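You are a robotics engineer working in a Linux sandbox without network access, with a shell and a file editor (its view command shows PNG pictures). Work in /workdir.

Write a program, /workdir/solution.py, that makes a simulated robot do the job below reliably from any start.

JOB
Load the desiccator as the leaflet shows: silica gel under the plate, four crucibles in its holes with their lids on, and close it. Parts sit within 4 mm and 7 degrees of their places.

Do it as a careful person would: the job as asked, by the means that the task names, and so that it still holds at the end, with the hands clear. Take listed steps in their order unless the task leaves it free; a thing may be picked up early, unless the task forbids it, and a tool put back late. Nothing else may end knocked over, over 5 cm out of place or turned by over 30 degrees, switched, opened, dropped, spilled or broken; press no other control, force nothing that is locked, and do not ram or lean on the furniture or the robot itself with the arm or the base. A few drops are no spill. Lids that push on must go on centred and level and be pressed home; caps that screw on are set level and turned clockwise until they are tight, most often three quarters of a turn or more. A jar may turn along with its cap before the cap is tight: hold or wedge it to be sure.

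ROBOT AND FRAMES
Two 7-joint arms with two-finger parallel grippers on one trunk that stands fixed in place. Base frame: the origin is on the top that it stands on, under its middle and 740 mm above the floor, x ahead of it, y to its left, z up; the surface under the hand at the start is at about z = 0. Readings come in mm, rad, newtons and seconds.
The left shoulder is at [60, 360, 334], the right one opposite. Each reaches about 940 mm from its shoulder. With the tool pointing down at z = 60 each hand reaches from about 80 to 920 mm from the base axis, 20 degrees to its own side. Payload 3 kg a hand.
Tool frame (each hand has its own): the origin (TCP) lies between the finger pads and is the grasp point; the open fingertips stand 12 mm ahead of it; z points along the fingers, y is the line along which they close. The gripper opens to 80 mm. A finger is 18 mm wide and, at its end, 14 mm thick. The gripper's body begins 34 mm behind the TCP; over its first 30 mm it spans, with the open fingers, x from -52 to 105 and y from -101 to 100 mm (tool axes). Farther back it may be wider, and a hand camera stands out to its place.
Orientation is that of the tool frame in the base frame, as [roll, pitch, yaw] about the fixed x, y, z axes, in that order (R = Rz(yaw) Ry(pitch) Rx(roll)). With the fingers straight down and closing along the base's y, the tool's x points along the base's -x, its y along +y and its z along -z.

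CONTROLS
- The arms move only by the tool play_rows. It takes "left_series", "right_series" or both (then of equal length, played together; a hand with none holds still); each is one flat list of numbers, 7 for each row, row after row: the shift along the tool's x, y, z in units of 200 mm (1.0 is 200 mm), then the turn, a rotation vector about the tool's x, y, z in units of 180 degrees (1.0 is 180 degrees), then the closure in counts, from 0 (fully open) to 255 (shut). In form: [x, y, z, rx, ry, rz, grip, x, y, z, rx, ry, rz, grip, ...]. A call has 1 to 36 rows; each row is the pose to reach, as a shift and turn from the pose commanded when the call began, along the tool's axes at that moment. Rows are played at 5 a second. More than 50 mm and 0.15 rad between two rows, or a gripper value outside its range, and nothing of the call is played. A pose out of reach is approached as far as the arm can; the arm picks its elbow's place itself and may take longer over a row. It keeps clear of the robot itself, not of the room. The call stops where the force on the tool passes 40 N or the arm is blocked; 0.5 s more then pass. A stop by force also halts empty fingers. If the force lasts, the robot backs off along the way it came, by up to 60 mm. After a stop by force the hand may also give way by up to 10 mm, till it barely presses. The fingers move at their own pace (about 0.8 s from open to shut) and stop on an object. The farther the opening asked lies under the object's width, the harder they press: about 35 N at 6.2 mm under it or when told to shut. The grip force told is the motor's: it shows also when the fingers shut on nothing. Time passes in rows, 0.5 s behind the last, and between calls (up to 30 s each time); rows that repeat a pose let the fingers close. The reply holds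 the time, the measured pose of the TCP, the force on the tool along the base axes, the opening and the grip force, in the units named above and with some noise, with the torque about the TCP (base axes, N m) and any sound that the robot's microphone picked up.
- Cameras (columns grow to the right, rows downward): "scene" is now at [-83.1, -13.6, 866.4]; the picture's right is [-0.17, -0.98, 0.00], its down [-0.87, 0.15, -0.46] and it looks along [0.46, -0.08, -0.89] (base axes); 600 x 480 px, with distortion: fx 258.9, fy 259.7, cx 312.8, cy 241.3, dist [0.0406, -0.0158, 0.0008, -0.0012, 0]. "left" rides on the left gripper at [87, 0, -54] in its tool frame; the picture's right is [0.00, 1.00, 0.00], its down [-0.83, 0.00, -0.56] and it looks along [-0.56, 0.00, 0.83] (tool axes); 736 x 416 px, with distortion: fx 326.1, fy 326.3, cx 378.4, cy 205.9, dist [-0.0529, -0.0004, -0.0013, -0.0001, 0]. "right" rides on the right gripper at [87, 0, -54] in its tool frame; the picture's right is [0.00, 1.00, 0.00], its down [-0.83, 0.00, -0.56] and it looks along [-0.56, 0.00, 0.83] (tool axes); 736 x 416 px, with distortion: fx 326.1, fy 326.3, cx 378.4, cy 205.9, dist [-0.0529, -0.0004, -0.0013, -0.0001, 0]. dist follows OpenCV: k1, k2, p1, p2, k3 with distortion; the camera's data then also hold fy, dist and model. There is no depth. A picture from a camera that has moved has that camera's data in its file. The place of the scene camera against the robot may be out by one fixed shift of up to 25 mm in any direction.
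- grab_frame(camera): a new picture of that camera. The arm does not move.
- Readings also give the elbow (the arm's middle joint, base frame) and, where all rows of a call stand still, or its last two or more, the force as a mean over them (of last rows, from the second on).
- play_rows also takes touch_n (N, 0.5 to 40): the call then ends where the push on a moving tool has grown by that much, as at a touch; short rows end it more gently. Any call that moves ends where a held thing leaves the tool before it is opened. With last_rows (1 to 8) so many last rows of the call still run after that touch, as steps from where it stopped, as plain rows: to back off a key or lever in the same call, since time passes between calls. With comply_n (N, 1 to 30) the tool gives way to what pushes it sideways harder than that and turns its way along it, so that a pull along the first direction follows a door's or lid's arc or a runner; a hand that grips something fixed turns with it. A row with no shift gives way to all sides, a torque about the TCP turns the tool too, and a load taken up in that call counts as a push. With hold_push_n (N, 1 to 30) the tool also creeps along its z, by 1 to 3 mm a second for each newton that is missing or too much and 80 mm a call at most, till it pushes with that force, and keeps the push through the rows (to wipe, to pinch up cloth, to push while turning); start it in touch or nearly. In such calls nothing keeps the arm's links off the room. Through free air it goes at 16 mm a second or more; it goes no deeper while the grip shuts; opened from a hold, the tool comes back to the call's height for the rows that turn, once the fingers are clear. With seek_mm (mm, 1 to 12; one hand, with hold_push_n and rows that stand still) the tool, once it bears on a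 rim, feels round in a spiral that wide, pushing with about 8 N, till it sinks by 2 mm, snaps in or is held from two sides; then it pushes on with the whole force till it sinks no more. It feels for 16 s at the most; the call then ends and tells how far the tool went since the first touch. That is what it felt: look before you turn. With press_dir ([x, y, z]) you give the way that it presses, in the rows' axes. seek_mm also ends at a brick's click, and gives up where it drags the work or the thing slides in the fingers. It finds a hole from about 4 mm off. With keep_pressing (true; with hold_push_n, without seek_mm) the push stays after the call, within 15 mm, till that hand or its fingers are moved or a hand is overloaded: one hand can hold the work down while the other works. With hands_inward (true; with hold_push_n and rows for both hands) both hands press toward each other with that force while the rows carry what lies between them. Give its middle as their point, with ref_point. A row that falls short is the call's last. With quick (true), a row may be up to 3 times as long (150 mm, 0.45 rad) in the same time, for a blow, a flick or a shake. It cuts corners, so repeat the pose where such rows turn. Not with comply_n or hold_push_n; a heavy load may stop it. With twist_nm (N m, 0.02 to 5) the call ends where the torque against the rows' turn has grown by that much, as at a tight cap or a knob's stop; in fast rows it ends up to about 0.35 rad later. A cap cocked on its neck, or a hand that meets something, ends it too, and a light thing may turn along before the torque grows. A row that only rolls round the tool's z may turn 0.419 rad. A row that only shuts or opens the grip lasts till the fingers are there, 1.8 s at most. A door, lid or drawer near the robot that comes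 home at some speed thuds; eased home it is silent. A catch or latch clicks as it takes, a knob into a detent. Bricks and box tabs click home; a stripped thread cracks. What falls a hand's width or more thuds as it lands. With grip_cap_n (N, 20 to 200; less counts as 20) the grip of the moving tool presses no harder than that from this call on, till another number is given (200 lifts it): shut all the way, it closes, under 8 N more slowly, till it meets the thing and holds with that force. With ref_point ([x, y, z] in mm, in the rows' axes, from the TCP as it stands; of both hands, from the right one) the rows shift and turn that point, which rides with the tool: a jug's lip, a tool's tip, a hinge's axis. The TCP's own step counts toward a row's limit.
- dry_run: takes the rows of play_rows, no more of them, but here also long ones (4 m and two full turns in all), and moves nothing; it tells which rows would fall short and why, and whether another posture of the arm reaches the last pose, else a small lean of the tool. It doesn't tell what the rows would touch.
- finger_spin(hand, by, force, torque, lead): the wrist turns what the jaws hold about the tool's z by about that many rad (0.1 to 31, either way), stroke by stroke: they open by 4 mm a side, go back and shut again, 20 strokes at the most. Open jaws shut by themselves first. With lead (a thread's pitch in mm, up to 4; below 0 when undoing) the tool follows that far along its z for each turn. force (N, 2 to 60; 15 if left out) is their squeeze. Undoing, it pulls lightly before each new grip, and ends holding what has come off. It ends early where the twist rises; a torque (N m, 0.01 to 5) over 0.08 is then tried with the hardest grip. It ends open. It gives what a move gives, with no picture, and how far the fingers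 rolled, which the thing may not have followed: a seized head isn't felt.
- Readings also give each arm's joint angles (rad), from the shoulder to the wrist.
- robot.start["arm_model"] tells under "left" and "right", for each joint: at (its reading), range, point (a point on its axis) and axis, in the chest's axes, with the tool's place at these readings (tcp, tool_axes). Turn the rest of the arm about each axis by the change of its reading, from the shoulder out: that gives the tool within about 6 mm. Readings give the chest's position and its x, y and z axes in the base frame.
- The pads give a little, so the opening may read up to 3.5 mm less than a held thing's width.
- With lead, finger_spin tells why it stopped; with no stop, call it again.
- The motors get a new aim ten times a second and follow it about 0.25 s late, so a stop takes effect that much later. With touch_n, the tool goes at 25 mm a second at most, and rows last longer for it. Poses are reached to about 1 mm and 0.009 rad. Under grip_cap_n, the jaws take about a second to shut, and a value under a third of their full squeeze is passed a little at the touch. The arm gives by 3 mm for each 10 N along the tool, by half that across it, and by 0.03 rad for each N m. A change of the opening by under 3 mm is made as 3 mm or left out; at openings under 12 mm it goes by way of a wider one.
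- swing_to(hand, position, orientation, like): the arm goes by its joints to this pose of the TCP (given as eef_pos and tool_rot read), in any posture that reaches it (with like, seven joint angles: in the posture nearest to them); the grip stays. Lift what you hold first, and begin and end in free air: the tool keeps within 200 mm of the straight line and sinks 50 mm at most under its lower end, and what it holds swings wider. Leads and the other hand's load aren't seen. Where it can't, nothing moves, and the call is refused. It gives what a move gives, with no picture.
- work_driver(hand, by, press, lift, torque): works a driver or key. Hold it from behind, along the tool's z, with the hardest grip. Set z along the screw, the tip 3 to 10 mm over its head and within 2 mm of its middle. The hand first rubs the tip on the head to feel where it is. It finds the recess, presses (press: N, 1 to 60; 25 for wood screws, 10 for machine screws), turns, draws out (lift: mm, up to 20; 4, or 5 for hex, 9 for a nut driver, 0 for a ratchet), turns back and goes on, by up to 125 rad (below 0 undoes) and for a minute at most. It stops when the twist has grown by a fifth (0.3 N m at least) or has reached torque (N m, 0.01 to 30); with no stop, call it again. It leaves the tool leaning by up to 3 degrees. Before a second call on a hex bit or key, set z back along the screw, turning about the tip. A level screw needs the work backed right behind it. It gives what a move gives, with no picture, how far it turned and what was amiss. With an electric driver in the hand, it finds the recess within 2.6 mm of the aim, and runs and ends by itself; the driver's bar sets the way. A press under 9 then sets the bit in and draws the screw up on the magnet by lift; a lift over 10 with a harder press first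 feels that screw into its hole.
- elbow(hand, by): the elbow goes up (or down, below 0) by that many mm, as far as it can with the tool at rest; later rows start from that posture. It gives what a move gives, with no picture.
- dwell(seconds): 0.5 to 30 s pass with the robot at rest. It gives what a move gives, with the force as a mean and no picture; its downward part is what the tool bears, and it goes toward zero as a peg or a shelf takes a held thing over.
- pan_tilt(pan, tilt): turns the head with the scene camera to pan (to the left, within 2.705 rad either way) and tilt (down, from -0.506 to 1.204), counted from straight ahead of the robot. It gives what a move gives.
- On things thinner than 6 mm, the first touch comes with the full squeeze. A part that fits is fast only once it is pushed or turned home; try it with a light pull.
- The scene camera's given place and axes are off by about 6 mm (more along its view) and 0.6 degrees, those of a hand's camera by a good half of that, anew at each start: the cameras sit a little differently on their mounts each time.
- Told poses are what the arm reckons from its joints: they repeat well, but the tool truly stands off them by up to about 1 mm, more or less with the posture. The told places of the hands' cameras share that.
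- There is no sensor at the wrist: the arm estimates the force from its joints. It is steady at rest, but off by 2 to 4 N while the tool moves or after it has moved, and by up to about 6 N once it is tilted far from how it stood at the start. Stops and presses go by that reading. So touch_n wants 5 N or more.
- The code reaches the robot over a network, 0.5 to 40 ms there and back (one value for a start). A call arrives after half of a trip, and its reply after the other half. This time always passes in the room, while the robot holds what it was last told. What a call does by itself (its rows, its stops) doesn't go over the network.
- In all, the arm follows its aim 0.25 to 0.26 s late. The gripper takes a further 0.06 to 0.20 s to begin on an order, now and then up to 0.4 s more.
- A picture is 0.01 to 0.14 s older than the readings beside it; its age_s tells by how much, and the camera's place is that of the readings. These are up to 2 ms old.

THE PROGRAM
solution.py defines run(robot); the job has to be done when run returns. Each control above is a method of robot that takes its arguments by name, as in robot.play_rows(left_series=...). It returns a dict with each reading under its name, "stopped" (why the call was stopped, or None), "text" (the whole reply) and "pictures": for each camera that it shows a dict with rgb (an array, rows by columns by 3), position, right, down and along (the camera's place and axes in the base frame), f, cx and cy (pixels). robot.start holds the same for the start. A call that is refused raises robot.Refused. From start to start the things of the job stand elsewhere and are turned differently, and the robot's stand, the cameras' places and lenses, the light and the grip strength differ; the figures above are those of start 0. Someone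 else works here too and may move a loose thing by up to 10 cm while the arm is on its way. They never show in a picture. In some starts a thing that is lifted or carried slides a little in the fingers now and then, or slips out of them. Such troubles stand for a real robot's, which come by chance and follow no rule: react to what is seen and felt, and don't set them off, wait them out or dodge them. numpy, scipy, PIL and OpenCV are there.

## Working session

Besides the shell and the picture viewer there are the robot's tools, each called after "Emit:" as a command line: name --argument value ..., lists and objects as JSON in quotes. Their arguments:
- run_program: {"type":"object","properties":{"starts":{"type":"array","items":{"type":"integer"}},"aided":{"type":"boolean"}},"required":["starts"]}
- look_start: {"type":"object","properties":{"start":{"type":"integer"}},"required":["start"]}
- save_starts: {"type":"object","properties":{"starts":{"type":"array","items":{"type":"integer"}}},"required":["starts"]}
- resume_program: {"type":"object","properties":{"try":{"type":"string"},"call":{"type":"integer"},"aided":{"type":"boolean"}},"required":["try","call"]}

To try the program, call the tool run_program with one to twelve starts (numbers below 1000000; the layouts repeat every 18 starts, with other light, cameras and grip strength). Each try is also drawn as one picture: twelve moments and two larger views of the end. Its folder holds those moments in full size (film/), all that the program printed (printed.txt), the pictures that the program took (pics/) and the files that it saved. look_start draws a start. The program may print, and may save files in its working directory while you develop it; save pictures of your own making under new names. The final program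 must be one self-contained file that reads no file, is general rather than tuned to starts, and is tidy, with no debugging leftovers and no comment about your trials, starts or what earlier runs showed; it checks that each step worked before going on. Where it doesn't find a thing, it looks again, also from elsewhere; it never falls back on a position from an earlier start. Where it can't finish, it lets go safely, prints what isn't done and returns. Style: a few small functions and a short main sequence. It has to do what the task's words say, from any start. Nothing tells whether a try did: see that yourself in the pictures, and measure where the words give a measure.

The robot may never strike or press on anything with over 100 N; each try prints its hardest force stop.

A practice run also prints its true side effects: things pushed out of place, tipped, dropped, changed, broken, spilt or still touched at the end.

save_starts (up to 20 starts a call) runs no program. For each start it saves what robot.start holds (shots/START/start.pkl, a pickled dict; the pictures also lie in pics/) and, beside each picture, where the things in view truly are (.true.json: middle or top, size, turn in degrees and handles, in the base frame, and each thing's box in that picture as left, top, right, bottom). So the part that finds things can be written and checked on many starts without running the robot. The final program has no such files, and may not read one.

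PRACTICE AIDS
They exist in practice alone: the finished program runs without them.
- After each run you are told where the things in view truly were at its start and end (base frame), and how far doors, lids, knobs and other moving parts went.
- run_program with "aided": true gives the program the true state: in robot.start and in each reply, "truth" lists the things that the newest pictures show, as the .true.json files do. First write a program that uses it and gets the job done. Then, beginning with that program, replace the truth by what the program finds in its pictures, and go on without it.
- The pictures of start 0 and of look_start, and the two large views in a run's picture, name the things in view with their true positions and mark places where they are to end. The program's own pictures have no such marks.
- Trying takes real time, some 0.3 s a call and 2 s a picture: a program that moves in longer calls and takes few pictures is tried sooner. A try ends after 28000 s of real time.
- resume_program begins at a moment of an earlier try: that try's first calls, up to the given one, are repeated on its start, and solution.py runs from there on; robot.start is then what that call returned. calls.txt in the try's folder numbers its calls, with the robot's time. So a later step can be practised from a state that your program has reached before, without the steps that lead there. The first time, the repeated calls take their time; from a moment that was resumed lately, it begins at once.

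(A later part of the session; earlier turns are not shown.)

Emit:
run_program --starts '[5016,5017,5018,5020,5021,5005,5006,5007,5009,5011,5012,5014]' --aided true

```text
start 5016: the program ran to its end; ended at 1031 s after 559 calls; force stops 0; side effects: none; picture: runs/057_start5016/film.png
truly, at the start (base frame, mm): glass desiccator middle [346.0, -177.0, 46.0], turned 89.0 degrees; silica gel tin middle [162.0, -122.0, 12.0], turned -89.0 degrees; porcelain plate middle [488.0, 23.0, 24.0], turned 90.0 degrees; crucible middle [213.0, 18.0, 19.0], turned 24.0 degrees; crucible middle [337.0, -26.0, 19.0], turned 45.0 degrees; crucible lid middle [471.0, -592.0, 12.0], turned 176.0 degrees; crucible middle [165.0, 214.0, 19.0], turned 67.0 degrees; crucible lid middle [315.0, -482.0, 12.0], turned -119.0 degrees; crucible middle [579.0, 146.0, 19.0], turned 171.0 degrees; crucible lid middle [226.0, -321.0, 12.0], turned 8.0 degrees; desiccator lid middle [457.0, -385.0, 38.0], turned 177.0 degrees; leaflet middle [713.0, -124.0, 133.0], turned -92.0 degrees
truly, at the end (base frame, mm): glass desiccator middle [346.0, -177.0, 46.0], turned 89.0 degrees; silica gel tin middle [451.0, -143.0, 28.0], turned -179.0 degrees; porcelain plate middle [488.0, 23.0, 24.0], turned 90.0 degrees; crucible middle [213.0, 18.0, 19.0], turned 24.0 degrees; crucible lid middle [87.0, -475.0, 12.0], turned 47.0 degrees; crucible middle [337.0, -26.0, 19.0], turned 45.0 degrees; crucible lid middle [471.0, -592.0, 12.0], turned 176.0 degrees; crucible middle [165.0, 214.0, 19.0], turned 67.0 degrees; crucible lid middle [315.0, -482.0, 12.0], turned -119.0 degrees; crucible middle [579.0, 146.0, 19.0], turned 171.0 degrees; crucible lid middle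 [226.0, -321.0, 12.0], turned 8.0 degrees; desiccator lid middle [457.0, -385.0, 38.0], turned 177.0 degrees
Stopped: the tin does not show in the desiccator. Not in place: tin, plate, crucible, crucible, crucible, crucible, lid, lid, lid, lid, cover.

start 5017: the program ran to its end; ended at 529 s after 349 calls; force stops 0; side effects: none; picture: runs/057_start5017/film.png
truly, at the start (base frame, mm): glass desiccator middle [390.0, -39.0, 46.0], turned 94.0 degrees; silica gel tin middle [352.0, 331.0, 12.0], turned 19.0 degrees; porcelain plate middle [468.0, 185.0, 24.0], turned 106.0 degrees; crucible middle [268.0, 209.0, 19.0], turned 100.0 degrees; crucible lid middle [372.0, -455.0, 12.0], turned 20.0 degrees; crucible middle [92.0, 92.0, 19.0], turned 122.0 degrees; crucible lid middle [256.0, -210.0, 12.0], turned -48.0 degrees; crucible middle [472.0, 328.0, 19.0], turned 112.0 degrees; crucible lid middle [183.0, -22.0, 12.0], turned -9.0 degrees; crucible middle [369.0, 436.0, 19.0], turned -33.0 degrees; crucible lid middle [162.0, -274.0, 12.0], turned -28.0 degrees; desiccator lid middle [419.0, -253.0, 38.0], turned -89.0 degrees; leaflet middle [706.0, 69.0, 133.0], turned -96.0 degrees
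truly, at the end (base frame, mm): glass desiccator middle [390.0, -39.0, 46.0], turned 94.0 degrees; silica gel tin middle [391.0, -38.0, 18.0], turned -47.0 degrees; porcelain plate middle [468.0, 185.0, 24.0], turned 106.0 degrees; crucible middle [282.0, 120.0, 19.0], turned -91.0 degrees; crucible lid middle [372.0, -455.0, 12.0], turned 20.0 degrees; crucible middle [92.0, 92.0, 19.0], turned 122.0 degrees; crucible lid middle [256.0, -210.0, 12.0], turned -48.0 degrees; crucible middle [472.0, 328.0, 19.0], turned 112.0 degrees; crucible lid middle [183.0, -22.0, 12.0], turned -9.0 degrees; crucible middle [369.0, 436.0, 19.0], turned -33.0 degrees; crucible lid middle [162.0, -274.0, 12.0], turned -28.0 degrees; desiccator lid middle [419.0, -253.0, 38.0], turned -89.0 degrees; leaflet middle [706.0, 69.0, 133.0], turned -96.0 degrees

start 5018: the program ran to its end; ended at 386 s after 259 calls; force stops 0; side effects: none; picture: runs/057_start5018/film.png
truly, at the start (base frame, mm): glass desiccator middle [370.0, -154.0, 46.0], turned 5.0 degrees; silica gel tin middle [141.0, 63.0, 12.0], turned -46.0 degrees; porcelain plate middle [468.0, 117.0, 24.0], turned 127.0 degrees; crucible middle [505.0, 322.0, 19.0], turned -126.0 degrees; crucible middle [203.0, -39.0, 19.0], turned 69.0 degrees; crucible lid middle [190.0, -136.0, 12.0], turned 99.0 degrees; crucible middle [230.0, 142.0, 19.0], turned -153.0 degrees; crucible lid middle [158.0, -230.0, 12.0], turned -64.0 degrees; crucible middle [262.0, 39.0, 19.0], turned -34.0 degrees; crucible lid middle [257.0, -511.0, 12.0], turned -90.0 degrees; desiccator lid middle [410.0, -406.0, 38.0], turned 93.0 degrees; leaflet middle [697.0, -116.0, 133.0], turned -91.0 degrees
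truly, at the end (base frame, mm): glass desiccator middle [370.0, -154.0, 46.0], turned 5.0 degrees; silica gel tin middle [370.0, -155.0, 18.0], turned -83.0 degrees; porcelain plate middle [468.0, 117.0, 24.0], turned 127.0 degrees; crucible middle [505.0, 322.0, 19.0], turned -126.0 degrees; crucible lid middle [189.0, -438.0, 12.0], turned 152.0 degrees; crucible middle [203.0, -39.0, 19.0], turned 69.0 degrees; crucible lid middle [190.0, -136.0, 12.0], turned 99.0 degrees; crucible middle [230.0, 142.0, 19.0], turned -153.0 degrees; crucible lid middle [158.0, -230.0, 12.0], turned -64.0 degrees; crucible middle [262.0, 39.0, 19.0], turned -34.0 degrees; crucible lid middle [257.0, -511.0, 12.0], turned -90.0 degrees; desiccator lid middle [410.0, -406.0, 38.0], turned 93.0 degrees; leaflet middle [697.0, -116.0, 133.0], turned -91.0 degrees

start 5020: the program ran to its end; ended at 564 s after 368 calls; force stops 0; side effects: none; picture: runs/057_start5020/film.png
truly, at the start (base frame, mm): glass desiccator middle [333.0, -101.0, 46.0], turned 94.0 degrees; silica gel tin middle [117.0, -51.0, 12.0], turned -99.0 degrees; porcelain plate middle [527.0, 242.0, 24.0], turned 40.0 degrees; crucible middle [557.0, -152.0, 19.0], turned -94.0 degrees; crucible lid middle [299.0, 45.0, 12.0], turned -163.0 degrees; crucible middle [176.0, 218.0, 19.0], turned -143.0 degrees; crucible lid middle [143.0, -226.0, 12.0], turned 94.0 degrees; crucible middle [414.0, 59.0, 19.0], turned -20.0 degrees; crucible lid middle [186.0, -146.0, 12.0], turned -17.0 degrees; crucible middle [330.0, 188.0, 19.0], turned 66.0 degrees; crucible lid middle [509.0, -547.0, 12.0], turned 8.0 degrees; desiccator lid middle [448.0, -331.0, 38.0], turned 96.0 degrees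; leaflet middle [706.0, -203.0, 133.0], turned -90.0 degrees
truly, at the end (base frame, mm): glass desiccator middle [333.0, -101.0, 46.0], turned 94.0 degrees; silica gel tin middle [333.0, -100.0, 18.0], turned -131.0 degrees; porcelain plate middle [527.0, 242.0, 24.0], turned 40.0 degrees; crucible middle [557.0, -152.0, 19.0], turned -94.0 degrees; crucible lid middle [299.0, 45.0, 12.0], turned -163.0 degrees; crucible middle [176.0, 218.0, 19.0], turned -143.0 degrees; crucible lid middle [143.0, -226.0, 12.0], turned 94.0 degrees; crucible middle [414.0, 59.0, 19.0], turned -20.0 degrees; crucible lid middle [186.0, -146.0, 12.0], turned -17.0 degrees; crucible middle [330.0, 188.0, 19.0], turned 66.0 degrees; desiccator lid middle [448.0, -331.0, 38.0], turned 96.0 degrees; leaflet middle [706.0, -203.0, 133.0], turned -90.0 degrees

start 5021: the program ran to its end; ended at 430 s after 306 calls; force stops 0; side effects: none; picture: runs/057_start5021/film.png
truly, at the start (base frame, mm): glass desiccator middle [358.0, -78.0, 46.0], turned -13.0 degrees; silica gel tin middle [148.0, 134.0, 12.0], turned -87.0 degrees; porcelain plate middle [500.0, 209.0, 24.0], turned -92.0 degrees; crucible middle [350.0, 434.0, 19.0], turned 79.0 degrees; crucible lid middle [85.0, -210.0, 12.0], turned 30.0 degrees; crucible middle [315.0, 353.0, 19.0], turned -3.0 degrees; crucible lid middle [525.0, -55.0, 12.0], turned -51.0 degrees; crucible middle [194.0, 273.0, 19.0], turned 164.0 degrees; crucible lid middle [135.0, -119.0, 12.0], turned -87.0 degrees; crucible middle [588.0, 378.0, 19.0], turned 139.0 degrees; crucible lid middle [348.0, -468.0, 12.0], turned -148.0 degrees; desiccator lid middle [555.0, -445.0, 38.0], turned -180.0 degrees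; leaflet middle [706.0, 26.0, 133.0], turned -94.0 degrees
truly, at the end (base frame, mm): glass desiccator middle [358.0, -78.0, 46.0], turned -13.0 degrees; silica gel tin middle [359.0, -78.0, 18.0], turned -60.0 degrees; porcelain plate middle [500.0, 209.0, 24.0], turned -92.0 degrees; crucible middle [350.0, 434.0, 19.0], turned 79.0 degrees; crucible lid middle [85.0, -210.0, 12.0], turned 30.0 degrees; crucible middle [315.0, 353.0, 19.0], turned -3.0 degrees; crucible lid middle [525.0, -55.0, 12.0], turned -51.0 degrees; crucible middle [194.0, 273.0, 19.0], turned 164.0 degrees; crucible lid middle [135.0, -119.0, 12.0], turned -87.0 degrees; crucible middle [588.0, 378.0, 19.0], turned 139.0 degrees; crucible lid middle [348.0, -468.0, 12.0], turned -148.0 degrees; leaflet middle [706.0, 26.0, 133.0], turned -94.0 degrees

start 5005: the program ran to its end; ended at 682 s after 449 calls; force stops 0; side effects: none; picture: runs/057_start5005/film.png
truly, at the start (base frame, mm): glass desiccator middle [367.0, -39.0, 46.0], turned 97.0 degrees; silica gel tin middle [150.0, 70.0, 12.0], turned 70.0 degrees; porcelain plate middle [463.0, 191.0, 24.0], turned 123.0 degrees; crucible middle [188.0, 157.0, 19.0], turned 2.0 degrees; crucible lid middle [177.0, -99.0, 12.0], turned -138.0 degrees; crucible middle [272.0, 311.0, 19.0], turned -144.0 degrees; crucible lid middle [304.0, -482.0, 12.0], turned -14.0 degrees; crucible middle [481.0, 349.0, 19.0], turned 78.0 degrees; crucible lid middle [198.0, -270.0, 12.0], turned 66.0 degrees; crucible middle [459.0, 417.0, 19.0], turned -11.0 degrees; crucible lid middle [322.0, -263.0, 12.0], turned -85.0 degrees; desiccator lid middle [455.0, -265.0, 38.0], turned 90.0 degrees; leaflet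 middle [694.0, -118.0, 133.0], turned -86.0 degrees; bottle cap middle [925.0, -492.0, 197.0], turned -102.0 degrees
truly, at the end (base frame, mm): glass desiccator middle [367.0, -39.0, 46.0], turned 97.0 degrees; silica gel tin middle [367.0, -39.0, 18.0], turned 9.0 degrees; porcelain plate middle [463.0, 191.0, 24.0], turned 123.0 degrees; crucible middle [280.0, 120.0, 19.0], turned 167.0 degrees; crucible lid middle [177.0, -99.0, 12.0], turned -138.0 degrees; crucible middle [272.0, 311.0, 19.0], turned -144.0 degrees; crucible lid middle [304.0, -482.0, 12.0], turned -14.0 degrees; crucible middle [481.0, 349.0, 19.0], turned 78.0 degrees; crucible lid middle [198.0, -270.0, 12.0], turned 66.0 degrees; crucible middle [459.0, 417.0, 19.0], turned -11.0 degrees; crucible lid middle [322.0, -263.0, 12.0], turned -85.0 degrees; desiccator lid middle [455.0, -265.0, 38.0], turned 90.0 degrees; leaflet middle [694.0, -118.0, 133.0], turned -86.0 degrees

start 5006: the program ran to its end; ended at 546 s after 394 calls; force stops 0; side effects: none; picture: runs/057_start5006/film.png
truly, at the start (base frame, mm): glass desiccator middle [496.0, -159.0, 46.0], turned -68.0 degrees; silica gel tin middle [484.0, 73.0, 12.0], turned -78.0 degrees; porcelain plate middle [258.0, 101.0, 24.0], turned -169.0 degrees; crucible middle [213.0, -77.0, 19.0], turned 138.0 degrees; crucible lid middle [674.0, -96.0, 12.0], turned 159.0 degrees; crucible middle [123.0, 130.0, 19.0], turned 94.0 degrees; crucible lid middle [803.0, 171.0, 12.0], turned -53.0 degrees; crucible middle [126.0, -206.0, 19.0], turned 123.0 degrees; crucible lid middle [777.0, -197.0, 12.0], turned -26.0 degrees; crucible middle [96.0, -107.0, 19.0], turned -120.0 degrees; crucible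 lid middle [811.0, -44.0, 12.0], turned 173.0 degrees; desiccator lid middle [653.0, 81.0, 38.0], turned 180.0 degrees; leaflet middle [412.0, 353.0, 133.0], turned -3.0 degrees
truly, at the end (base frame, mm): glass desiccator middle [496.0, -159.0, 46.0], turned -68.0 degrees; silica gel tin middle [543.0, 56.0, 28.0], turned 32.0 degrees; porcelain plate middle [258.0, 101.0, 24.0], turned -169.0 degrees; crucible middle [213.0, -77.0, 19.0], turned 138.0 degrees; crucible lid middle [674.0, -96.0, 12.0], turned 159.0 degrees; crucible middle [123.0, 130.0, 19.0], turned 94.0 degrees; crucible lid middle [803.0, 171.0, 12.0], turned -53.0 degrees; crucible middle [126.0, -206.0, 19.0], turned 123.0 degrees; crucible lid middle [777.0, -197.0, 12.0], turned -26.0 degrees; crucible middle [96.0, -107.0, 19.0], turned -120.0 degrees; crucible lid middle [811.0, -44.0, 12.0], turned 173.0 degrees; desiccator lid middle [653.0, 81.0, 38.0], turned 180.0 degrees
Stopped: the tin could not be grasped. Not in place: tin, plate, crucible, crucible, crucible, crucible, lid, lid, lid, lid, cover.

start 5007: the program ran to its end; ended at 476 s after 315 calls; force stops 0; side effects: none; picture: runs/057_start5007/film.png
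truly, at the start (base frame, mm): glass desiccator middle [309.0, -156.0, 46.0], turned 91.0 degrees; silica gel tin middle [219.0, 127.0, 12.0], turned -174.0 degrees; porcelain plate middle [355.0, 56.0, 24.0], turned -167.0 degrees; crucible middle [296.0, 198.0, 19.0], turned -84.0 degrees; crucible lid middle [340.0, -557.0, 12.0], turned 119.0 degrees; crucible middle [465.0, 272.0, 19.0], turned -160.0 degrees; crucible lid middle [216.0, -335.0, 12.0], turned 54.0 degrees; crucible middle [336.0, 281.0, 19.0], turned -144.0 degrees; crucible lid middle [88.0, -196.0, 12.0], turned -59.0 degrees; crucible middle [78.0, 60.0, 19.0], turned 132.0 degrees; desiccator lid middle [405.0, -365.0, 38.0], turned 90.0 degrees; leaflet middle [628.0, -182.0, 133.0], turned -93.0 degrees
truly, at the end (base frame, mm): glass desiccator middle [284.0, -182.0, 46.0], turned 90.0 degrees; silica gel tin middle [285.0, -182.0, 18.0], turned 11.0 degrees; porcelain plate middle [355.0, 56.0, 24.0], turned -167.0 degrees; crucible middle [296.0, 198.0, 19.0], turned -84.0 degrees; crucible lid middle [340.0, -557.0, 12.0], turned 119.0 degrees; crucible middle [465.0, 272.0, 19.0], turned -160.0 degrees; crucible lid middle [216.0, -335.0, 12.0], turned 54.0 degrees; crucible middle [336.0, 281.0, 19.0], turned -144.0 degrees; crucible lid middle [88.0, -196.0, 12.0], turned -59.0 degrees; crucible middle [78.0, 60.0, 19.0], turned 132.0 degrees; crucible lid middle [176.0, -444.0, 12.0], turned 47.0 degrees; desiccator lid middle [405.0, -365.0, 38.0], turned 90.0 degrees; leaflet middle [628.0, -182.0, 133.0], turned -93.0 degrees

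start 5009: the program ran to its end; ended at 722 s after 500 calls; force stops 0; side effects: none; picture: runs/057_start5009/film.png
truly, at the start (base frame, mm): glass desiccator middle [349.0, -54.0, 46.0], turned 83.0 degrees; silica gel tin middle [177.0, 140.0, 12.0], turned 71.0 degrees; porcelain plate middle [407.0, 196.0, 24.0], turned 85.0 degrees; crucible middle [206.0, 232.0, 19.0], turned -29.0 degrees; crucible lid middle [521.0, 47.0, 12.0], turned -5.0 degrees; crucible middle [283.0, 132.0, 19.0], turned -6.0 degrees; crucible lid middle [136.0, 6.0, 12.0], turned -77.0 degrees; crucible middle [628.0, 264.0, 19.0], turned 28.0 degrees; crucible lid middle [419.0, -397.0, 12.0], turned -175.0 degrees; crucible middle [219.0, 306.0, 19.0], turned -19.0 degrees; crucible lid middle [126.0, -190.0, 12.0], turned -108.0 degrees; desiccator lid middle [455.0, -265.0, 38.0], turned 90.0 degrees; leaflet middle [690.0, -95.0, 133.0], turned -91.0 degrees
truly, at the end (base frame, mm): glass desiccator middle [349.0, -54.0, 46.0], turned 83.0 degrees; silica gel tin middle [547.0, 187.0, 12.0], turned 162.0 degrees; porcelain plate middle [407.0, 196.0, 24.0], turned 85.0 degrees; crucible middle [206.0, 232.0, 19.0], turned -29.0 degrees; crucible lid middle [521.0, 47.0, 12.0], turned -5.0 degrees; crucible middle [283.0, 132.0, 19.0], turned -6.0 degrees; crucible lid middle [136.0, 6.0, 12.0], turned -77.0 degrees; crucible middle [628.0, 264.0, 19.0], turned 28.0 degrees; crucible lid middle [419.0, -397.0, 12.0], turned -175.0 degrees; crucible middle [219.0, 306.0, 19.0], turned -19.0 degrees; crucible lid middle [126.0, -190.0, 12.0], turned -108.0 degrees; desiccator lid middle [455.0, -265.0, 38.0], turned 90.0 degrees
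Stopped: the tin could not be grasped. Not in place: tin, plate, crucible, crucible, crucible, crucible, lid, lid, lid, lid, cover.

start 5011: the program ran to its end; ended at 351 s after 240 calls; force stops 0; side effects: none; picture: runs/057_start5011/film.png
truly, at the start (base frame, mm): glass desiccator middle [414.0, -58.0, 46.0], turned 178.0 degrees; silica gel tin middle [525.0, 215.0, 12.0], turned 62.0 degrees; porcelain plate middle [327.0, 187.0, 24.0], turned 89.0 degrees; crucible middle [166.0, 167.0, 19.0], turned 84.0 degrees; crucible lid middle [205.0, 5.0, 12.0], turned -134.0 degrees; crucible middle [331.0, 441.0, 19.0], turned -135.0 degrees; crucible lid middle [488.0, -424.0, 12.0], turned -83.0 degrees; crucible middle [186.0, 234.0, 19.0], turned -136.0 degrees; crucible lid middle [211.0, -213.0, 12.0], turned -157.0 degrees; crucible middle [435.0, 384.0, 19.0], turned -79.0 degrees; crucible lid middle [276.0, -331.0, 12.0], turned -149.0 degrees; desiccator lid middle [426.0, -263.0, 38.0], turned 90.0 degrees; leaflet middle [704.0, -33.0, 133.0], turned -96.0 degrees
truly, at the end (base frame, mm): glass desiccator middle [414.0, -58.0, 46.0], turned 178.0 degrees; silica gel tin middle [414.0, -58.0, 18.0], turned 89.0 degrees; porcelain plate middle [327.0, 187.0, 24.0], turned 89.0 degrees; crucible middle [166.0, 167.0, 19.0], turned 84.0 degrees; crucible lid middle [205.0, 5.0, 12.0], turned -134.0 degrees; crucible middle [331.0, 441.0, 19.0], turned -135.0 degrees; crucible lid middle [488.0, -424.0, 12.0], turned -83.0 degrees; crucible middle [186.0, 234.0, 19.0], turned -136.0 degrees; crucible lid middle [211.0, -213.0, 12.0], turned -157.0 degrees; crucible middle [435.0, 384.0, 19.0], turned -79.0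 degrees; crucible lid middle [276.0, -331.0, 12.0], turned -149.0 degrees; desiccator lid middle [426.0, -263.0, 38.0], turned 90.0 degrees; leaflet middle [704.0, -33.0, 133.0], turned -96.0 degrees

start 5012: the program ran to its end; ended at 441 s after 287 calls; force stops 0; side effects: none; picture: runs/057_start5012/film.png
truly, at the start (base frame, mm): glass desiccator middle [251.0, -141.0, 46.0], turned -88.0 degrees; silica gel tin middle [181.0, 46.0, 12.0], turned -49.0 degrees; porcelain plate middle [449.0, 113.0, 24.0], turned 178.0 degrees; crucible middle [398.0, -16.0, 19.0], turned 137.0 degrees; crucible lid middle [521.0, -129.0, 12.0], turned -2.0 degrees; crucible middle [611.0, 198.0, 19.0], turned -92.0 degrees; crucible lid middle [423.0, -145.0, 12.0], turned 131.0 degrees; crucible middle [223.0, 174.0, 19.0], turned 64.0 degrees; crucible lid middle [269.0, -374.0, 12.0], turned -91.0 degrees; crucible middle [313.0, 256.0, 19.0], turned 126.0 degrees; crucible lid middle [175.0, -294.0, 12.0], turned 39.0 degrees; desiccator lid middle [441.0, -363.0, 38.0], turned 93.0 degrees; leaflet middle [684.0, -88.0, 133.0], turned -93.0 degrees
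truly, at the end (base frame, mm): glass desiccator middle [251.0, -141.0, 46.0], turned -88.0 degrees; silica gel tin middle [249.0, -141.0, 18.0], turned -65.0 degrees; porcelain plate middle [449.0, 113.0, 24.0], turned 178.0 degrees; crucible middle [398.0, -16.0, 19.0], turned 137.0 degrees; crucible middle [611.0, 198.0, 19.0], turned -92.0 degrees; crucible middle [223.0, 174.0, 19.0], turned 64.0 degrees; crucible lid middle [269.0, -374.0, 12.0], turned -91.0 degrees; crucible middle [313.0, 256.0, 19.0], turned 126.0 degrees; crucible lid middle [175.0, -294.0, 12.0], turned 39.0 degrees; desiccator lid middle [441.0, -363.0, 38.0], turned 93.0 degrees

start 5014: the program ran to its end; ended at 524 s after 348 calls; force stops 0; side effects: none; picture: runs/057_start5014/film.png
truly, at the start (base frame, mm): glass desiccator middle [341.0, -103.0, 46.0], turned 96.0 degrees; silica gel tin middle [197.0, 65.0, 12.0], turned -82.0 degrees; porcelain plate middle [396.0, 129.0, 24.0], turned -1.0 degrees; crucible middle [522.0, 141.0, 19.0], turned -49.0 degrees; crucible lid middle [128.0, -173.0, 12.0], turned 152.0 degrees; crucible middle [140.0, 184.0, 19.0], turned -60.0 degrees; crucible lid middle [205.0, -301.0, 12.0], turned -83.0 degrees; crucible middle [257.0, 322.0, 19.0], turned -24.0 degrees; crucible lid middle [324.0, -561.0, 12.0], turned 25.0 degrees; crucible middle [369.0, 301.0, 19.0], turned 91.0 degrees; desiccator lid middle [383.0, -362.0, 38.0], turned 111.0 degrees; leaflet middle [633.0, -199.0, 133.0], turned -84.0 degrees
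truly, at the end (base frame, mm): glass desiccator middle [341.0, -103.0, 46.0], turned 96.0 degrees; silica gel tin middle [342.0, -103.0, 18.0], turned 137.0 degrees; porcelain plate middle [396.0, 129.0, 24.0], turned -1.0 degrees; crucible middle [522.0, 141.0, 19.0], turned -49.0 degrees; crucible lid middle [128.0, -173.0, 12.0], turned 152.0 degrees; crucible middle [240.0, 82.0, 19.0], turned -75.0 degrees; crucible lid middle [205.0, -301.0, 12.0], turned -83.0 degrees; crucible middle [257.0, 322.0, 19.0], turned -24.0 degrees; crucible lid middle [324.0, -561.0, 12.0], turned 25.0 degrees; crucible middle [369.0, 301.0, 19.0], turned 91.0 degrees; crucible lid middle [219.0, -507.0, 12.0], turned 172.0 degrees; desiccator lid middle [383.0, -362.0, 38.0], turned 111.0 degrees; leaflet middle [633.0, -199.0, 133.0], turned -84.0 degrees
```

```bash
cd /workdir; for d in runs/057_*; do echo "== $d"; grep -v "^mounts\|lower crucible\|Refused\|pick crucible" $d/out.txt | sed 's/held \[.*//; s/(.silica gel tin., //' | cut -c1-140; done
```

```text
== runs/057_start5005
survey t62 12 pic 11 call 50  []
pick tin [148.5  69.2   0. ] r lean 27 w56.9 t93
survey t130 12 pic 19 call 93 ti(207,6) FALLEN90 yaw 84 [[210.0, 3.0, 28.0], 90, -1.0)]
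pick tin/90 [206.6   3.1   0. ] r lean 0 w22.7 t164
!! Setback injected at the bowl fetch [332.5  93.1 191.9] t176 pic 21 call 113
survey t202 12 pic 27 call 138 ti(336,71) FALLEN90 yaw 190 [[337.0, 69.0, 28.0], 90, 101.0)]
!! made room tin [336.1  71.4   0. ]
!! close_in tin [336.1  71.4   0. ] None pic 29
pick tin/90 [335.9  66.1   0. ] r lean 15 w22.7 t252
   lower tin dz 1.2  
survey t342 12 pic 46 call 236 ti(277,123) FALLEN90 yaw 31 [[278.0, 125.0, 29.0], 90, 120.0)]
pick tin/90 [276.2 123.4   0. ] r lean -45 w59.8 t384
   lower tin dz 0.3  
survey t431 12 pic 55 call 284 ti(282,125) FALLEN180 yaw 12 [[281.0, 123.0, 12.0], 180, 24.0)]
pick tin/180 [281.7 126.    0. ] r lean 27 w56.5 t468
   lower tin dz 1.5  
survey t507 12 pic 64 call 333 ti(334,151) FALLEN90 yaw 333 [[333.0, 153.0, 29.0], 90, 62.0)]
pick tin/90 [333.1 150.7   0. ] r lean 0 w56.5 t541
   lower tin dz -0.1  
survey t579 12 pic 73 call 380  []
pick tin [310.4 119.    0. ] r lean 0 w57.1 t607
   lower tin dz 29.6  
!! no sits 0 tin [3.3 2.9 0. ] tilt 0 true [4. 3.] 0 pic 78
!! centred [-0.4 -0.7  6. ]
   sits 0 tin [-0.5 -0.7  0. ] tilt 0 true [0. 0.] 0 pic 84
END placed 1 t682 real 932 cpu 155 {'play_rows': 124, 'swing_to': 332, 'dry_run': 8, 'pic': 57} pics 85
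== runs/057_start5006
survey t60 12 pic 11 call 50  []
pick tin [484.5  74.    0. ] l lean 27 w56.2 t85
survey t125 12 pic 19 call 92 ti(324,-279) FALLEN90 yaw 150 [[325.0, -278.0, 29.0], 90, 58.0)]
!! close_in tin [ 328.7 -270.9    0. ] None pic 20
!! close_in tin [ 328.7 -270.9    0. ] None pic 21
!! close_in tin [ 328.7 -270.9    0. ] None pic 22
pick tin/90 [ 326.7 -273.9    0. ] l lean 0 w22.8 t179
!! Setback injected at the cover fetch [523.4  42.2 193.9] t191 pic 24 call 132
survey t218 12 pic 30 call 158 ti(541,56) FALLEN90 yaw 122 [[543.0, 56.0, 28.0], 90, 32.0)]
!! made room tin [541.8  56.8   0. ]
!! made room tin [541.8  56.8   0. ]
!! made room tin [541.8  56.8   0. ]
!! made room tin [541.8  56.8   0. ]
!! made room tin [541.8  56.8   0. ]
!! made room tin [541.8  56.8   0. ]
!! made room tin [541.8  56.8   0. ]
!! made room tin [541.8  56.8   0. ]
!! Setback no hand can take a tin to its place fetch [542.1  57.  171. ] t253 pic 38 call 183
survey t279 12 pic 44 call 208 ti(541,56) FALLEN90 yaw 122 [[543.0, 56.0, 28.0], 90, 32.0)]
!! made room tin [541.6  56.5   0. ]
!! made room tin [541.6  56.5   0. ]
!! made room tin [541.6  56.5   0. ]
!! made room tin [541.6  56.5   0. ]
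!! made room tin [541.6  56.5   0. ]
!! made room tin [541.6  56.5   0. ]
!! made room tin [541.6  56.5   0. ]
!! made room tin [541.6  56.5   0. ]
!! Setback no hand can take a tin to its place fetch [541.5  56.4 170.5] t323 pic 52 call 238
survey t349 12 pic 58 call 263 ti(542,56) FALLEN90 yaw 122 [[543.0, 56.0, 28.0], 90, 32.0)]
!! made room tin [542.3  56.9   0. ]
!! made room tin [542.3  56.9   0. ]
!! made room tin [542.3  56.9   0. ]
!! made room tin [542.3  56.9   0. ]
!! made room tin [542.3  56.9   0. ]
!! made room tin [542.3  56.9   0. ]
!! made room tin [542.3  56.9   0. ]
!! made room tin [542.3  56.9   0. ]
!! Setback no hand can take a tin to its place fetch [542.8  56.6 171. ] t393 pic 66 call 293
survey t482 12 pic 80 call 359 ti(541,56) FALLEN90 yaw 122 [[543.0, 56.0, 28.0], 90, 32.0)]
!! made room tin [541.3  56.6   0. ]
!! close_in tin [541.3  56.6   0. ] None pic 82
!! close_in tin [541.3  56.6   0. ] None pic 83
!! close_in tin [541.3  56.6   0. ] None pic 84
!! close_in tin [541.3  56.6   0. ] None pic 85
!! close_in tin [541.3  56.6   0. ] None pic 86
!! Setback the tin could not be grasped fetch/pick:tin [488.9  24.5 154.6] t543 pic 86 call 392
END placed 0 t546 real 829 cpu 165 {'play_rows': 42, 'swing_to': 282, 'dry_run': 9, 'pic': 62} pics 87
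== runs/057_start5007
survey t64 12 pic 11 call 51  []
pick tin [217.7 126.4   0. ] r lean 27 w56.5 t96
survey t135 12 pic 19 call 97 ti(592,156) FALLEN90 yaw 148 [[594.0, 155.0, 29.0], 90, 58.0)]
!! close_in tin [592.9 156.9   0. ] None pic 20
!! close_in tin [598.  164.4   0. ] None pic 21
!! close_in tin [598.  164.4   0. ] None pic 22
pick tin/90 [595.7 161.1   0. ] r lean 0 w22.8 t195
!! Setback injected at the bowl fetch [402.5 -57.8 190.6] t211 pic 24 call 141
survey t237 12 pic 30 call 166 ti(386,-82) FALLEN90 yaw 325 [[385.0, -82.0, 29.0], 90, -126.0)]
!! made room tin [386.7 -82.5   0. ]
!! slid tin [386.2 -81.4   0. ] [ 283.4 -181.5    0. ] (array([-0.6,  0.5,  0. ]), 0)
!! made room tin [386.2 -81.4   0. ]
!! close_in tin [391.9 -74.8   0. ] None pic 35
pick tin/90 [393.8 -72.2   0. ] l lean -0 w22.8 t309
   lower tin dz 0.1  
survey t348 12 pic 44 call 241 ti(526,105) FALLEN90 yaw 151 [[527.0, 105.0, 29.0], 90, -120.0)]
pick tin/90 [527.  104.8   0. ] l lean 27 w57.5 t383
   lower tin dz 0.0 touch 
survey t428 12 pic 53 call 289  []
pick tin [518.3 159.2   0. ] l lean 0 w57.0 t461
   lower tin dz 28.6  
   sits 0 tin [0.1 0.1 0. ] tilt 0 true [1. 0.] 0 pic 57
END placed 1 t476 real 683 cpu 84 {'play_rows': 93, 'swing_to': 230, 'dry_run': 7, 'pic': 42} pics 58
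== runs/057_start5009
survey t71 12 pic 11 call 53  []
pick tin [176.3 139.2   0. ] r lean 27 w56.9 t102
survey t144 12 pic 19 call 99 ti(370,398) FALLEN90 yaw 301 [[369.0, 400.0, 29.0], 90, -150.0)]
!! close_in tin [362.1 394.5   0. ] None pic 20
!! close_in tin [366.  396.7   0. ] None pic 22
!! close_in tin [353.8 390.5   0. ] None pic 23
!! close_in tin [365.9 396.7   0. ] None pic 24
pick tin/90 [370.4 399.1   0. ] l lean 0 w22.8 t209
!! Setback injected at the bowl fetch [439.2  47.6 191.1] t226 pic 26 call 148
survey t252 12 pic 32 call 173 ti(433,26) FALLEN90 yaw -22 [[431.0, 23.0, 29.0], 90, 64.0)]
!! made room tin [433.4  26.4   0. ]
pick tin/90 [435.5  33.5   0. ] r lean -30 w22.8 t283
   lower tin dz -0.6  
survey t323 12 pic 42 call 220 ti(339,435) FALLEN90 yaw 213 [[337.0, 439.0, 29.0], 90, 120.0)]
pick tin/90 [339.2 435.8   0. ] l lean 27 w56.6 t351
   lower tin dz 1.1  
survey t396 12 pic 51 call 266  []
pick tin [479.2 360.2   0. ] l lean -0 w56.4 t425
!! Setback a part slipped out of the fingers put_in/reach/call [482.1 191.9 174.4] t428 pic 53 call 282
survey t453 12 pic 59 call 307 ti(546,186) FALLEN180 yaw 9 [[547.0, 187.0, 12.0], 180, 162.0)]
!! close_in tin [548.9 186.4   0. ] None pic 62
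!! close_in tin [548.8 186.3   0. ] None pic 64
!! close_in tin [548.8 186.3   0. ] None pic 65
!! close_in tin [549.1 186.6   0. ] None pic 67
!! close_in tin [549.1 186.6   0. ] None pic 68
!! Setback the tin could not be grasped fetch/pick:tin [581.2 184.1 132.9] t516 pic 68 call 348
survey t545 12 pic 74 call 375 ti(546,186) FALLEN180 yaw -5 [[547.0, 187.0, 12.0], 180, 162.0)]
!! close_in tin [549.  186.6   0. ] None pic 77
!! close_in tin [548.9 186.6   0. ] None pic 79
!! close_in tin [548.9 186.6   0. ] None pic 80
!! close_in tin [549.  186.6   0. ] None pic 82
!! close_in tin [549.  186.6   0. ] None pic 83
!! Setback the tin could not be grasped fetch/pick:tin [581.  186.3 132.3] t617 pic 83 call 423
survey t647 12 pic 89 call 450 ti(546,186) FALLEN180 yaw 13 [[547.0, 187.0, 12.0], 180, 162.0)]
!! close_in tin [548.9 186.8   0. ] None pic 92
!! close_in tin [548.9 186.6   0. ] None pic 94
!! close_in tin [548.9 186.6   0. ] None pic 95
!! close_in tin [549.2 186.6   0. ] None pic 97
!! close_in tin [549.2 186.6   0. ] None pic 98
!! Setback the tin could not be grasped fetch/pick:tin [581.7 187.8 132.8] t717 pic 98 call 497
END placed 0 t722 real 919 cpu 143 {'play_rows': 99, 'swing_to': 351, 'dry_run': 9, 'pic': 64} pics 99
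== runs/057_start5011
survey t62 12 pic 11 call 50  []
pick tin [524.5 216.3   0. ] r lean 27 w56.4 t92
survey t130 12 pic 19 call 95 ti(490,274) FALLEN90 yaw 273 [[491.0, 276.0, 29.0], 90, 3.0)]
!! close_in tin [476.6 275.9   0. ] None pic 20
!! close_in tin [476.6 275.9   0. ] None pic 21
!! close_in tin [490.9 276.1   0. ] None pic 23
!! close_in tin [482.8 276.    0. ] None pic 24
!! close_in tin [500.  276.8   0. ] None pic 25
!! Setback the tin could not be grasped fetch/pick:tin [483.3 275.8 171.2] t199 pic 25 call 139
survey t228 12 pic 31 call 165 ti(488,274) FALLEN90 yaw 273 [[491.0, 276.0, 29.0], 90, 3.0)]
pick tin/90 [490.5 275.6   0. ] r lean 27 w57.0 t266
   lower tin dz 0.3  
survey t306 12 pic 41 call 216  []
pick tin [520.1 200.4   0. ] r lean -0 w56.4 t337
   lower tin dz 29.3  
   sits 0 tin [-0.4 -0.2  0. ] tilt 0 true [0. 0.] 0 pic 45
END placed 1 t351 real 548 cpu 64 {'play_rows': 50, 'swing_to': 174, 'dry_run': 7, 'pic': 33} pics 46
== runs/057_start5012
survey t65 12 pic 11 call 51  []
pick tin [182.8  45.3   0. ] r lean 27 w56.8 t97
survey t136 12 pic 19 call 96 ti(474,314) FALLEN90 yaw 179 [[476.0, 313.0, 28.0], 90, -90.0)]
!! close_in tin [474.9 314.8   0. ] None pic 20
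pick tin/90 [475.6 316.7   0. ] l lean 0 w22.7 t180
!! Setback injected at the bowl fetch [374.1 -76.2 191.1] t194 pic 22 call 122
survey t219 12 pic 28 call 147 ti(343,-88) FALLEN90 yaw 292 [[344.0, -86.0, 29.0], 90, 19.0)]
!! made room tin [343.2 -88.9   0. ]
!! made room tin [333.6 -91.8   0. ]
!! made room tin [353.1 -84.8   0. ]
pick tin/90 [342.3 -87.5   0. ] l lean -30 w23.0 t279
   lower tin dz 0.5  
survey t323 12 pic 40 call 215 ti(525,267) FALLEN90 yaw 211 [[526.0, 268.0, 29.0], 90, -60.0)]
pick tin/90 [525.3 268.2   0. ] l lean -0 w56.4 t357
   lower tin dz -0.4  
survey t394 12 pic 49 call 261  []
pick tin [526.3 291.7   0. ] l lean -0 w56.7 t428
   lower tin dz 29.2  
   sits 0 tin [-1.9  0.9  0. ] tilt 0 true [-2.  0.] 0 pic 53
END placed 1 t441 real 667 cpu 89 {'play_rows': 71, 'swing_to': 221, 'dry_run': 6, 'pic': 38} pics 54
== runs/057_start5014
survey t63 12 pic 11 call 50  []
pick tin [198.   63.9   0. ] r lean 27 w56.9 t94
survey t186 12 pic 27 call 131 ti(189,42) FALLEN90 yaw 90 [[190.0, 42.0, 29.0], 90, -180.0)]
!! close_in tin [181.4  41.9   0. ] None pic 28
!! close_in tin [197.8  40.8   0. ] None pic 29
pick tin/90 [195.6  40.7   0. ] r lean 0 w22.6 t239
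!! Setback injected at the cover fetch [ 346.2 -504.6  191.5] t253 pic 31 call 160
survey t278 12 pic 37 call 185 ti(348,-492) FALLEN90 yaw 167 [[349.0, -489.0, 29.0], 90, 77.0)]
!! made room tin [ 348.9 -492.9    0. ]
pick tin/90 [ 348.4 -491.6    0. ] r lean -0 w22.6 t319
   lower tin dz 0.3  
survey t364 12 pic 47 call 241 ti(202,46) FALLEN90 yaw -0 [[200.0, 46.0, 29.0], 90, -89.0)]
pick tin/90 [202.7  44.1   0. ] r lean 15 w56.6 t399
   lower tin dz -0.4  
survey t437 12 pic 56 call 288  []
pick tin [201.2  48.1   0. ] r lean 0 w56.9 t467
   lower tin dz 29.0  
!! no sits 0 tin [ 3.4 -0.7  0. ] tilt 0 true [ 4. -1.] 0 pic 61
!! centred [0.3 0.  6. ]
   sits 0 tin [0.2 0.  0. ] tilt 0 true [1. 0.] 0 pic 67
END placed 1 t524 real 814 cpu 124 {'play_rows': 97, 'swing_to': 253, 'dry_run': 8, 'pic': 47} pics 68
== runs/057_start5016
survey t65 12 pic 11 call 51  []
pick tin [ 162.9 -122.5    0. ] l lean 27 w56.3 t92
survey t188 12 pic 27 call 129 ti(323,123) FALLEN90 yaw 60 [[323.0, 122.0, 29.0], 90, -30.0)]
!! close_in tin [324.2 120.6   0. ] None pic 29
!! close_in tin [331.3 117.    0. ] None pic 30
pick tin/90 [326.6 119.9   0. ] r lean -0 w22.7 t252
!! Setback injected at the bowl fetch [ 480.6 -145.3  191.9] t264 pic 32 call 164
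survey t414 11 pic 52 call 252  [[451.0, -143.0, 28.0], 90, -179.0)]
!! Setback the tin does not show in the desiccator sits:tin [ 346.7 -178.8  234.5] t456 pic 55 call 261
survey t604 11 pic 75 call 350  [[451.0, -143.0, 28.0], 90, -179.0)]
!! Setback the tin does not show in the desiccator sits:tin [ 347.3 -174.9  235.6] t648 pic 78 call 360
survey t794 11 pic 98 call 449  [[451.0, -143.0, 28.0], 90, -179.0)]
!! Setback the tin does not show in the desiccator sits:tin [ 346.4 -179.5  234.7] t837 pic 101 call 458
survey t984 11 pic 121 call 547  [[451.0, -143.0, 28.0], 90, -179.0)]
!! Setback the tin does not show in the desiccator sits:tin [ 345.7 -174.9  235. ] t1028 pic 124 call 557
END placed 0 t1031 real 1693 cpu 709 {'play_rows': 36, 'swing_to': 547, 'dry_run': 12, 'pic': 82} pics 125
== runs/057_start5017
survey t62 12 pic 11 call 50  []
pick tin [351.2 330.4   0. ] r lean 27 w56.2 t89
survey t128 12 pic 19 call 92 ti(600,-365) FALLEN90 yaw 268 [[600.0, -363.0, 29.0], 90, 180.0)]
!! close_in tin [ 603.3 -363.7    0. ] None pic 21
pick tin/90 [ 600.5 -363.9    0. ] r lean -0 w22.7 t175
!! Setback injected at the cover fetch [ 562.1 -286.8  191.5] t185 pic 23 call 123
survey t210 12 pic 29 call 148 ti(522,-289) FALLEN90 yaw 272 [[526.0, -287.0, 29.0], 90, -180.0)]
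!! made room tin [ 522.6 -289.7    0. ]
!! made room tin [ 533.5 -288.8    0. ]
pick tin/90 [ 530.6 -289.     0. ] r lean -0 w22.7 t251
   lower tin dz -0.5  
survey t344 12 pic 48 call 238 ti(279,54) FALLEN90 yaw 240 [[280.0, 57.0, 29.0], 90, 149.0)]
pick tin/90 [273.4  58.1   0. ] r lean -30 w57.9 t384
   lower tin dz -0.0  
survey t425 12 pic 57 call 281  []
pick tin [ 598.1 -344.7    0. ] r lean 0 w56.2 t457
   lower tin dz 29.5  
!! no sits 0 tin [ 0.1 -2.5  0. ] tilt 0 true [ 1. -2.] 0 pic 62
!! centred [0.  0.5 6. ]
   sits 0 tin [0.1 0.6 0. ] tilt 0 true [1. 1.] 0 pic 68
END placed 1 t528 real 761 cpu 127 {'play_rows': 95, 'swing_to': 254, 'dry_run': 7, 'pic': 48} pics 69
== runs/057_start5018
survey t63 12 pic 11 call 50  []
pick tin [141.5  64.4   0. ] r lean 27 w57.0 t96
survey t135 12 pic 19 call 94 ti(357,275) FALLEN90 yaw 210 [[359.0, 275.0, 29.0], 90, -60.0)]
!! close_in tin [361.5 268.5   0. ] None pic 20
!! close_in tin [361.5 268.5   0. ] None pic 21
!! close_in tin [362.8 265.9   0. ] None pic 23
!! close_in tin [362.8 265.9   0. ] None pic 24
!! close_in tin [362.8 265.9   0. ] None pic 25
!! Setback the tin could not be grasped fetch/pick:tin [363.3 266.8 171.6] t202 pic 25 call 137
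survey t231 12 pic 31 call 163 ti(356,278) FALLEN90 yaw 208 [[359.0, 275.0, 29.0], 90, -60.0)]
pick tin/90 [358.6 276.6   0. ] r lean 27 w56.5 t274
   lower tin dz 0.3  
survey t319 12 pic 41 call 218  []
!! close_in tin [319.4 241.1   0. ] None pic 43
!! close_in tin [313.  304.8   0. ] None pic 44
pick tin [313.4 305.    0. ] r lean 0 w57.0 t365
   lower tin dz 28.8  
   sits 0 tin [ 0.3 -1.   0. ] tilt 0 true [ 0. -1.] 0 pic 48
END placed 1 t386 real 534 cpu 67 {'play_rows': 55, 'swing_to': 190, 'dry_run': 7, 'pic': 36} pics 49
== runs/057_start5020
survey t60 12 pic 11 call 50  []
pick tin [116.7 -51.1   0. ] l lean 27 w56.6 t89
survey t126 12 pic 19 call 94 ti(366,360) FALLEN90 yaw 61 [[365.0, 360.0, 29.0], 90, 150.0)]
!! close_in tin [348.3 368.3   0. ] None pic 20
!! close_in tin [371.2 355.8   0. ] None pic 21
pick tin/90 [362.8 361.1   0. ] r lean 0 w22.7 t171
!! Setback injected at the cover fetch [ 512.8 -458.   191.8] t185 pic 23 call 126
survey t264 12 pic 37 call 187 ti(501,-429) FALLEN90 yaw 199 [[504.0, -434.0, 28.0], 90, -72.0)]
!! made room tin [ 501.1 -429.6    0. ]
!! close_in tin [ 505.9 -441.3    0. ] None pic 39
pick tin/90 [ 503.4 -436.3    0. ] r lean -0 w22.7 t319
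!! miss lower tin dz 2.4 touch 
survey t367 12 pic 48 call 246 ti(462,-33) FALLEN90 yaw 118 [[464.0, -35.0, 29.0], 90, 30.0)]
pick tin/90 [462.8 -33.4   0. ] r lean -45 w59.0 t405
   lower tin dz -0.6  
survey t442 12 pic 57 call 293 ti(308,366) FALLEN90 yaw 91 [[306.0, 364.0, 28.0], 90, 0.0)]
pick tin/90 [303. 367.   0.] l lean -56 w57.0 t475
   lower tin dz 0.3  
survey t517 12 pic 66 call 340  []
!! close_in tin [536.   63.4   0. ] None pic 68
pick tin [537.4  63.2   0. ] r lean -0 w56.8 t547
   lower tin dz 30.7  
   sits 0 tin [-0.   1.4  0. ] tilt 0 true [0. 1.] 0 pic 72
END placed 1 t564 real 833 cpu 159 {'play_rows': 93, 'swing_to': 285, 'dry_run': 7, 'pic': 50} pics 73
== runs/057_start5021
survey t62 12 pic 11 call 50  []
pick tin [147.6 135.1   0. ] r lean 27 w56.8 t92
survey t128 12 pic 19 call 94 ti(279,125) FALLEN90 yaw 87 [[281.0, 123.0, 29.0], 90, -180.0)]
!! close_in tin [270.2 126.1   0. ] None pic 20
!! close_in tin [284.9 123.9   0. ] None pic 21
pick tin/90 [285.1 123.8   0. ] r lean 0 w22.8 t170
!! Setback injected at the plate fetch [388.9 263.3 191.1] t180 pic 23 call 125
survey t206 12 pic 29 call 151 ti(407,262) FALLEN90 yaw 79 [[406.0, 260.0, 29.0], 90, 169.0)]
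!! made room tin [407.1 262.1   0. ]
!! close_in tin [403.5 261.5   0. ] None pic 32
!! close_in tin [403.5 261.5   0. ] None pic 33
!! close_in tin [403.5 261.5   0. ] None pic 34
pick tin/90 [402.  261.5   0. ] r lean -0 w22.8 t266
   lower tin dz 2.1 touch 
survey t308 12 pic 43 call 227 ti(320,116) FALLEN90 yaw 208 [[322.0, 115.0, 29.0], 90, -60.0)]
!! close_in tin [316.3 122.2   0. ] None pic 45
pick tin/90 [320.1 115.7   0. ] r lean -0 w57.0 t346
   lower tin dz 0.4  
survey t387 12 pic 54 call 282  []
pick tin [320.  129.8   0. ] r lean -0 w57.0 t416
   lower tin dz 28.4  
   sits 0 tin [1.2 0.2 0. ] tilt 0 true [1. 0.] 0 pic 58
END placed 1 t430 real 585 cpu 76 {'play_rows': 78, 'swing_to': 205, 'dry_run': 6, 'pic': 42} pics 59
```

```bash
cd /workdir && cp old/final_23of24.py solution.py && md5sum solution.py && ls . src dev old && wc -l src/* && cat dev/build.sh
```

```text
a4768cbcbb9ae4a4eef147eb66c3e770  solution.py
.:
dev
old
pics
runs
shots
solution.py
src
start0
tmp.png

dev:
aided1.py
aided2.py
aim.py
aim2.py
an_body.py
an_body2.py
base0.py
build.sh
cam.py
check_pics.py
data.py
edit.py
ends047.py
events.py
exp_tin.py
flange_share.py
flange_share2.py
held.py
held2.py
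held3.py
held4.py
inject.py
judge.py
judge2.py
kin0.py
layouts.py
lids.py
mkprobe.py
mont.py
plan.py
probe_body.py
probe_cover.py
probe_cover2.py
probe_jolt.py
probe_lean.py
probe_push.py
probe_ref.py
probe_swing.py
probe_tip.py
probe_wheel.py
probe_wheel0.py
rack.py
rings.py
shares.py
show.sh
sits2.py
sum.sh
tcps.py
test_fallen.py
test_plan.py
test_plan2.py
test_plan3.py
test_survey.py
tin_stats.py
trace.py
track.py
tune.py
vis.py

old:
final_23of24.py
final_24of24.py
src_ctx2
src_ctx3
src_ctx4
src_ctx5
src_ctx5b
src_ctx6a
src_ctx6b
src_ctx6c
src_ctx7a
src_ctx7b
src_ctx7c
src_ctx8a

src:
00_head.py
10_parts.py
20_kin.py
25_vision.py
30_arms.py
40_bench.py
50_job.py
   19 src/00_head.py
  126 src/10_parts.py
   95 src/20_kin.py
  237 src/25_vision.py
  205 src/30_arms.py
  126 src/40_bench.py
  416 src/50_job.py
 1224 total
cd /workdir; if [ "$1" = final ]; then cat src/*.py > solution.py; else cat src/*.py dev/trace.py > solution.py; fi; python -c "import solution" && wc -l src/*.py | tail -1
```

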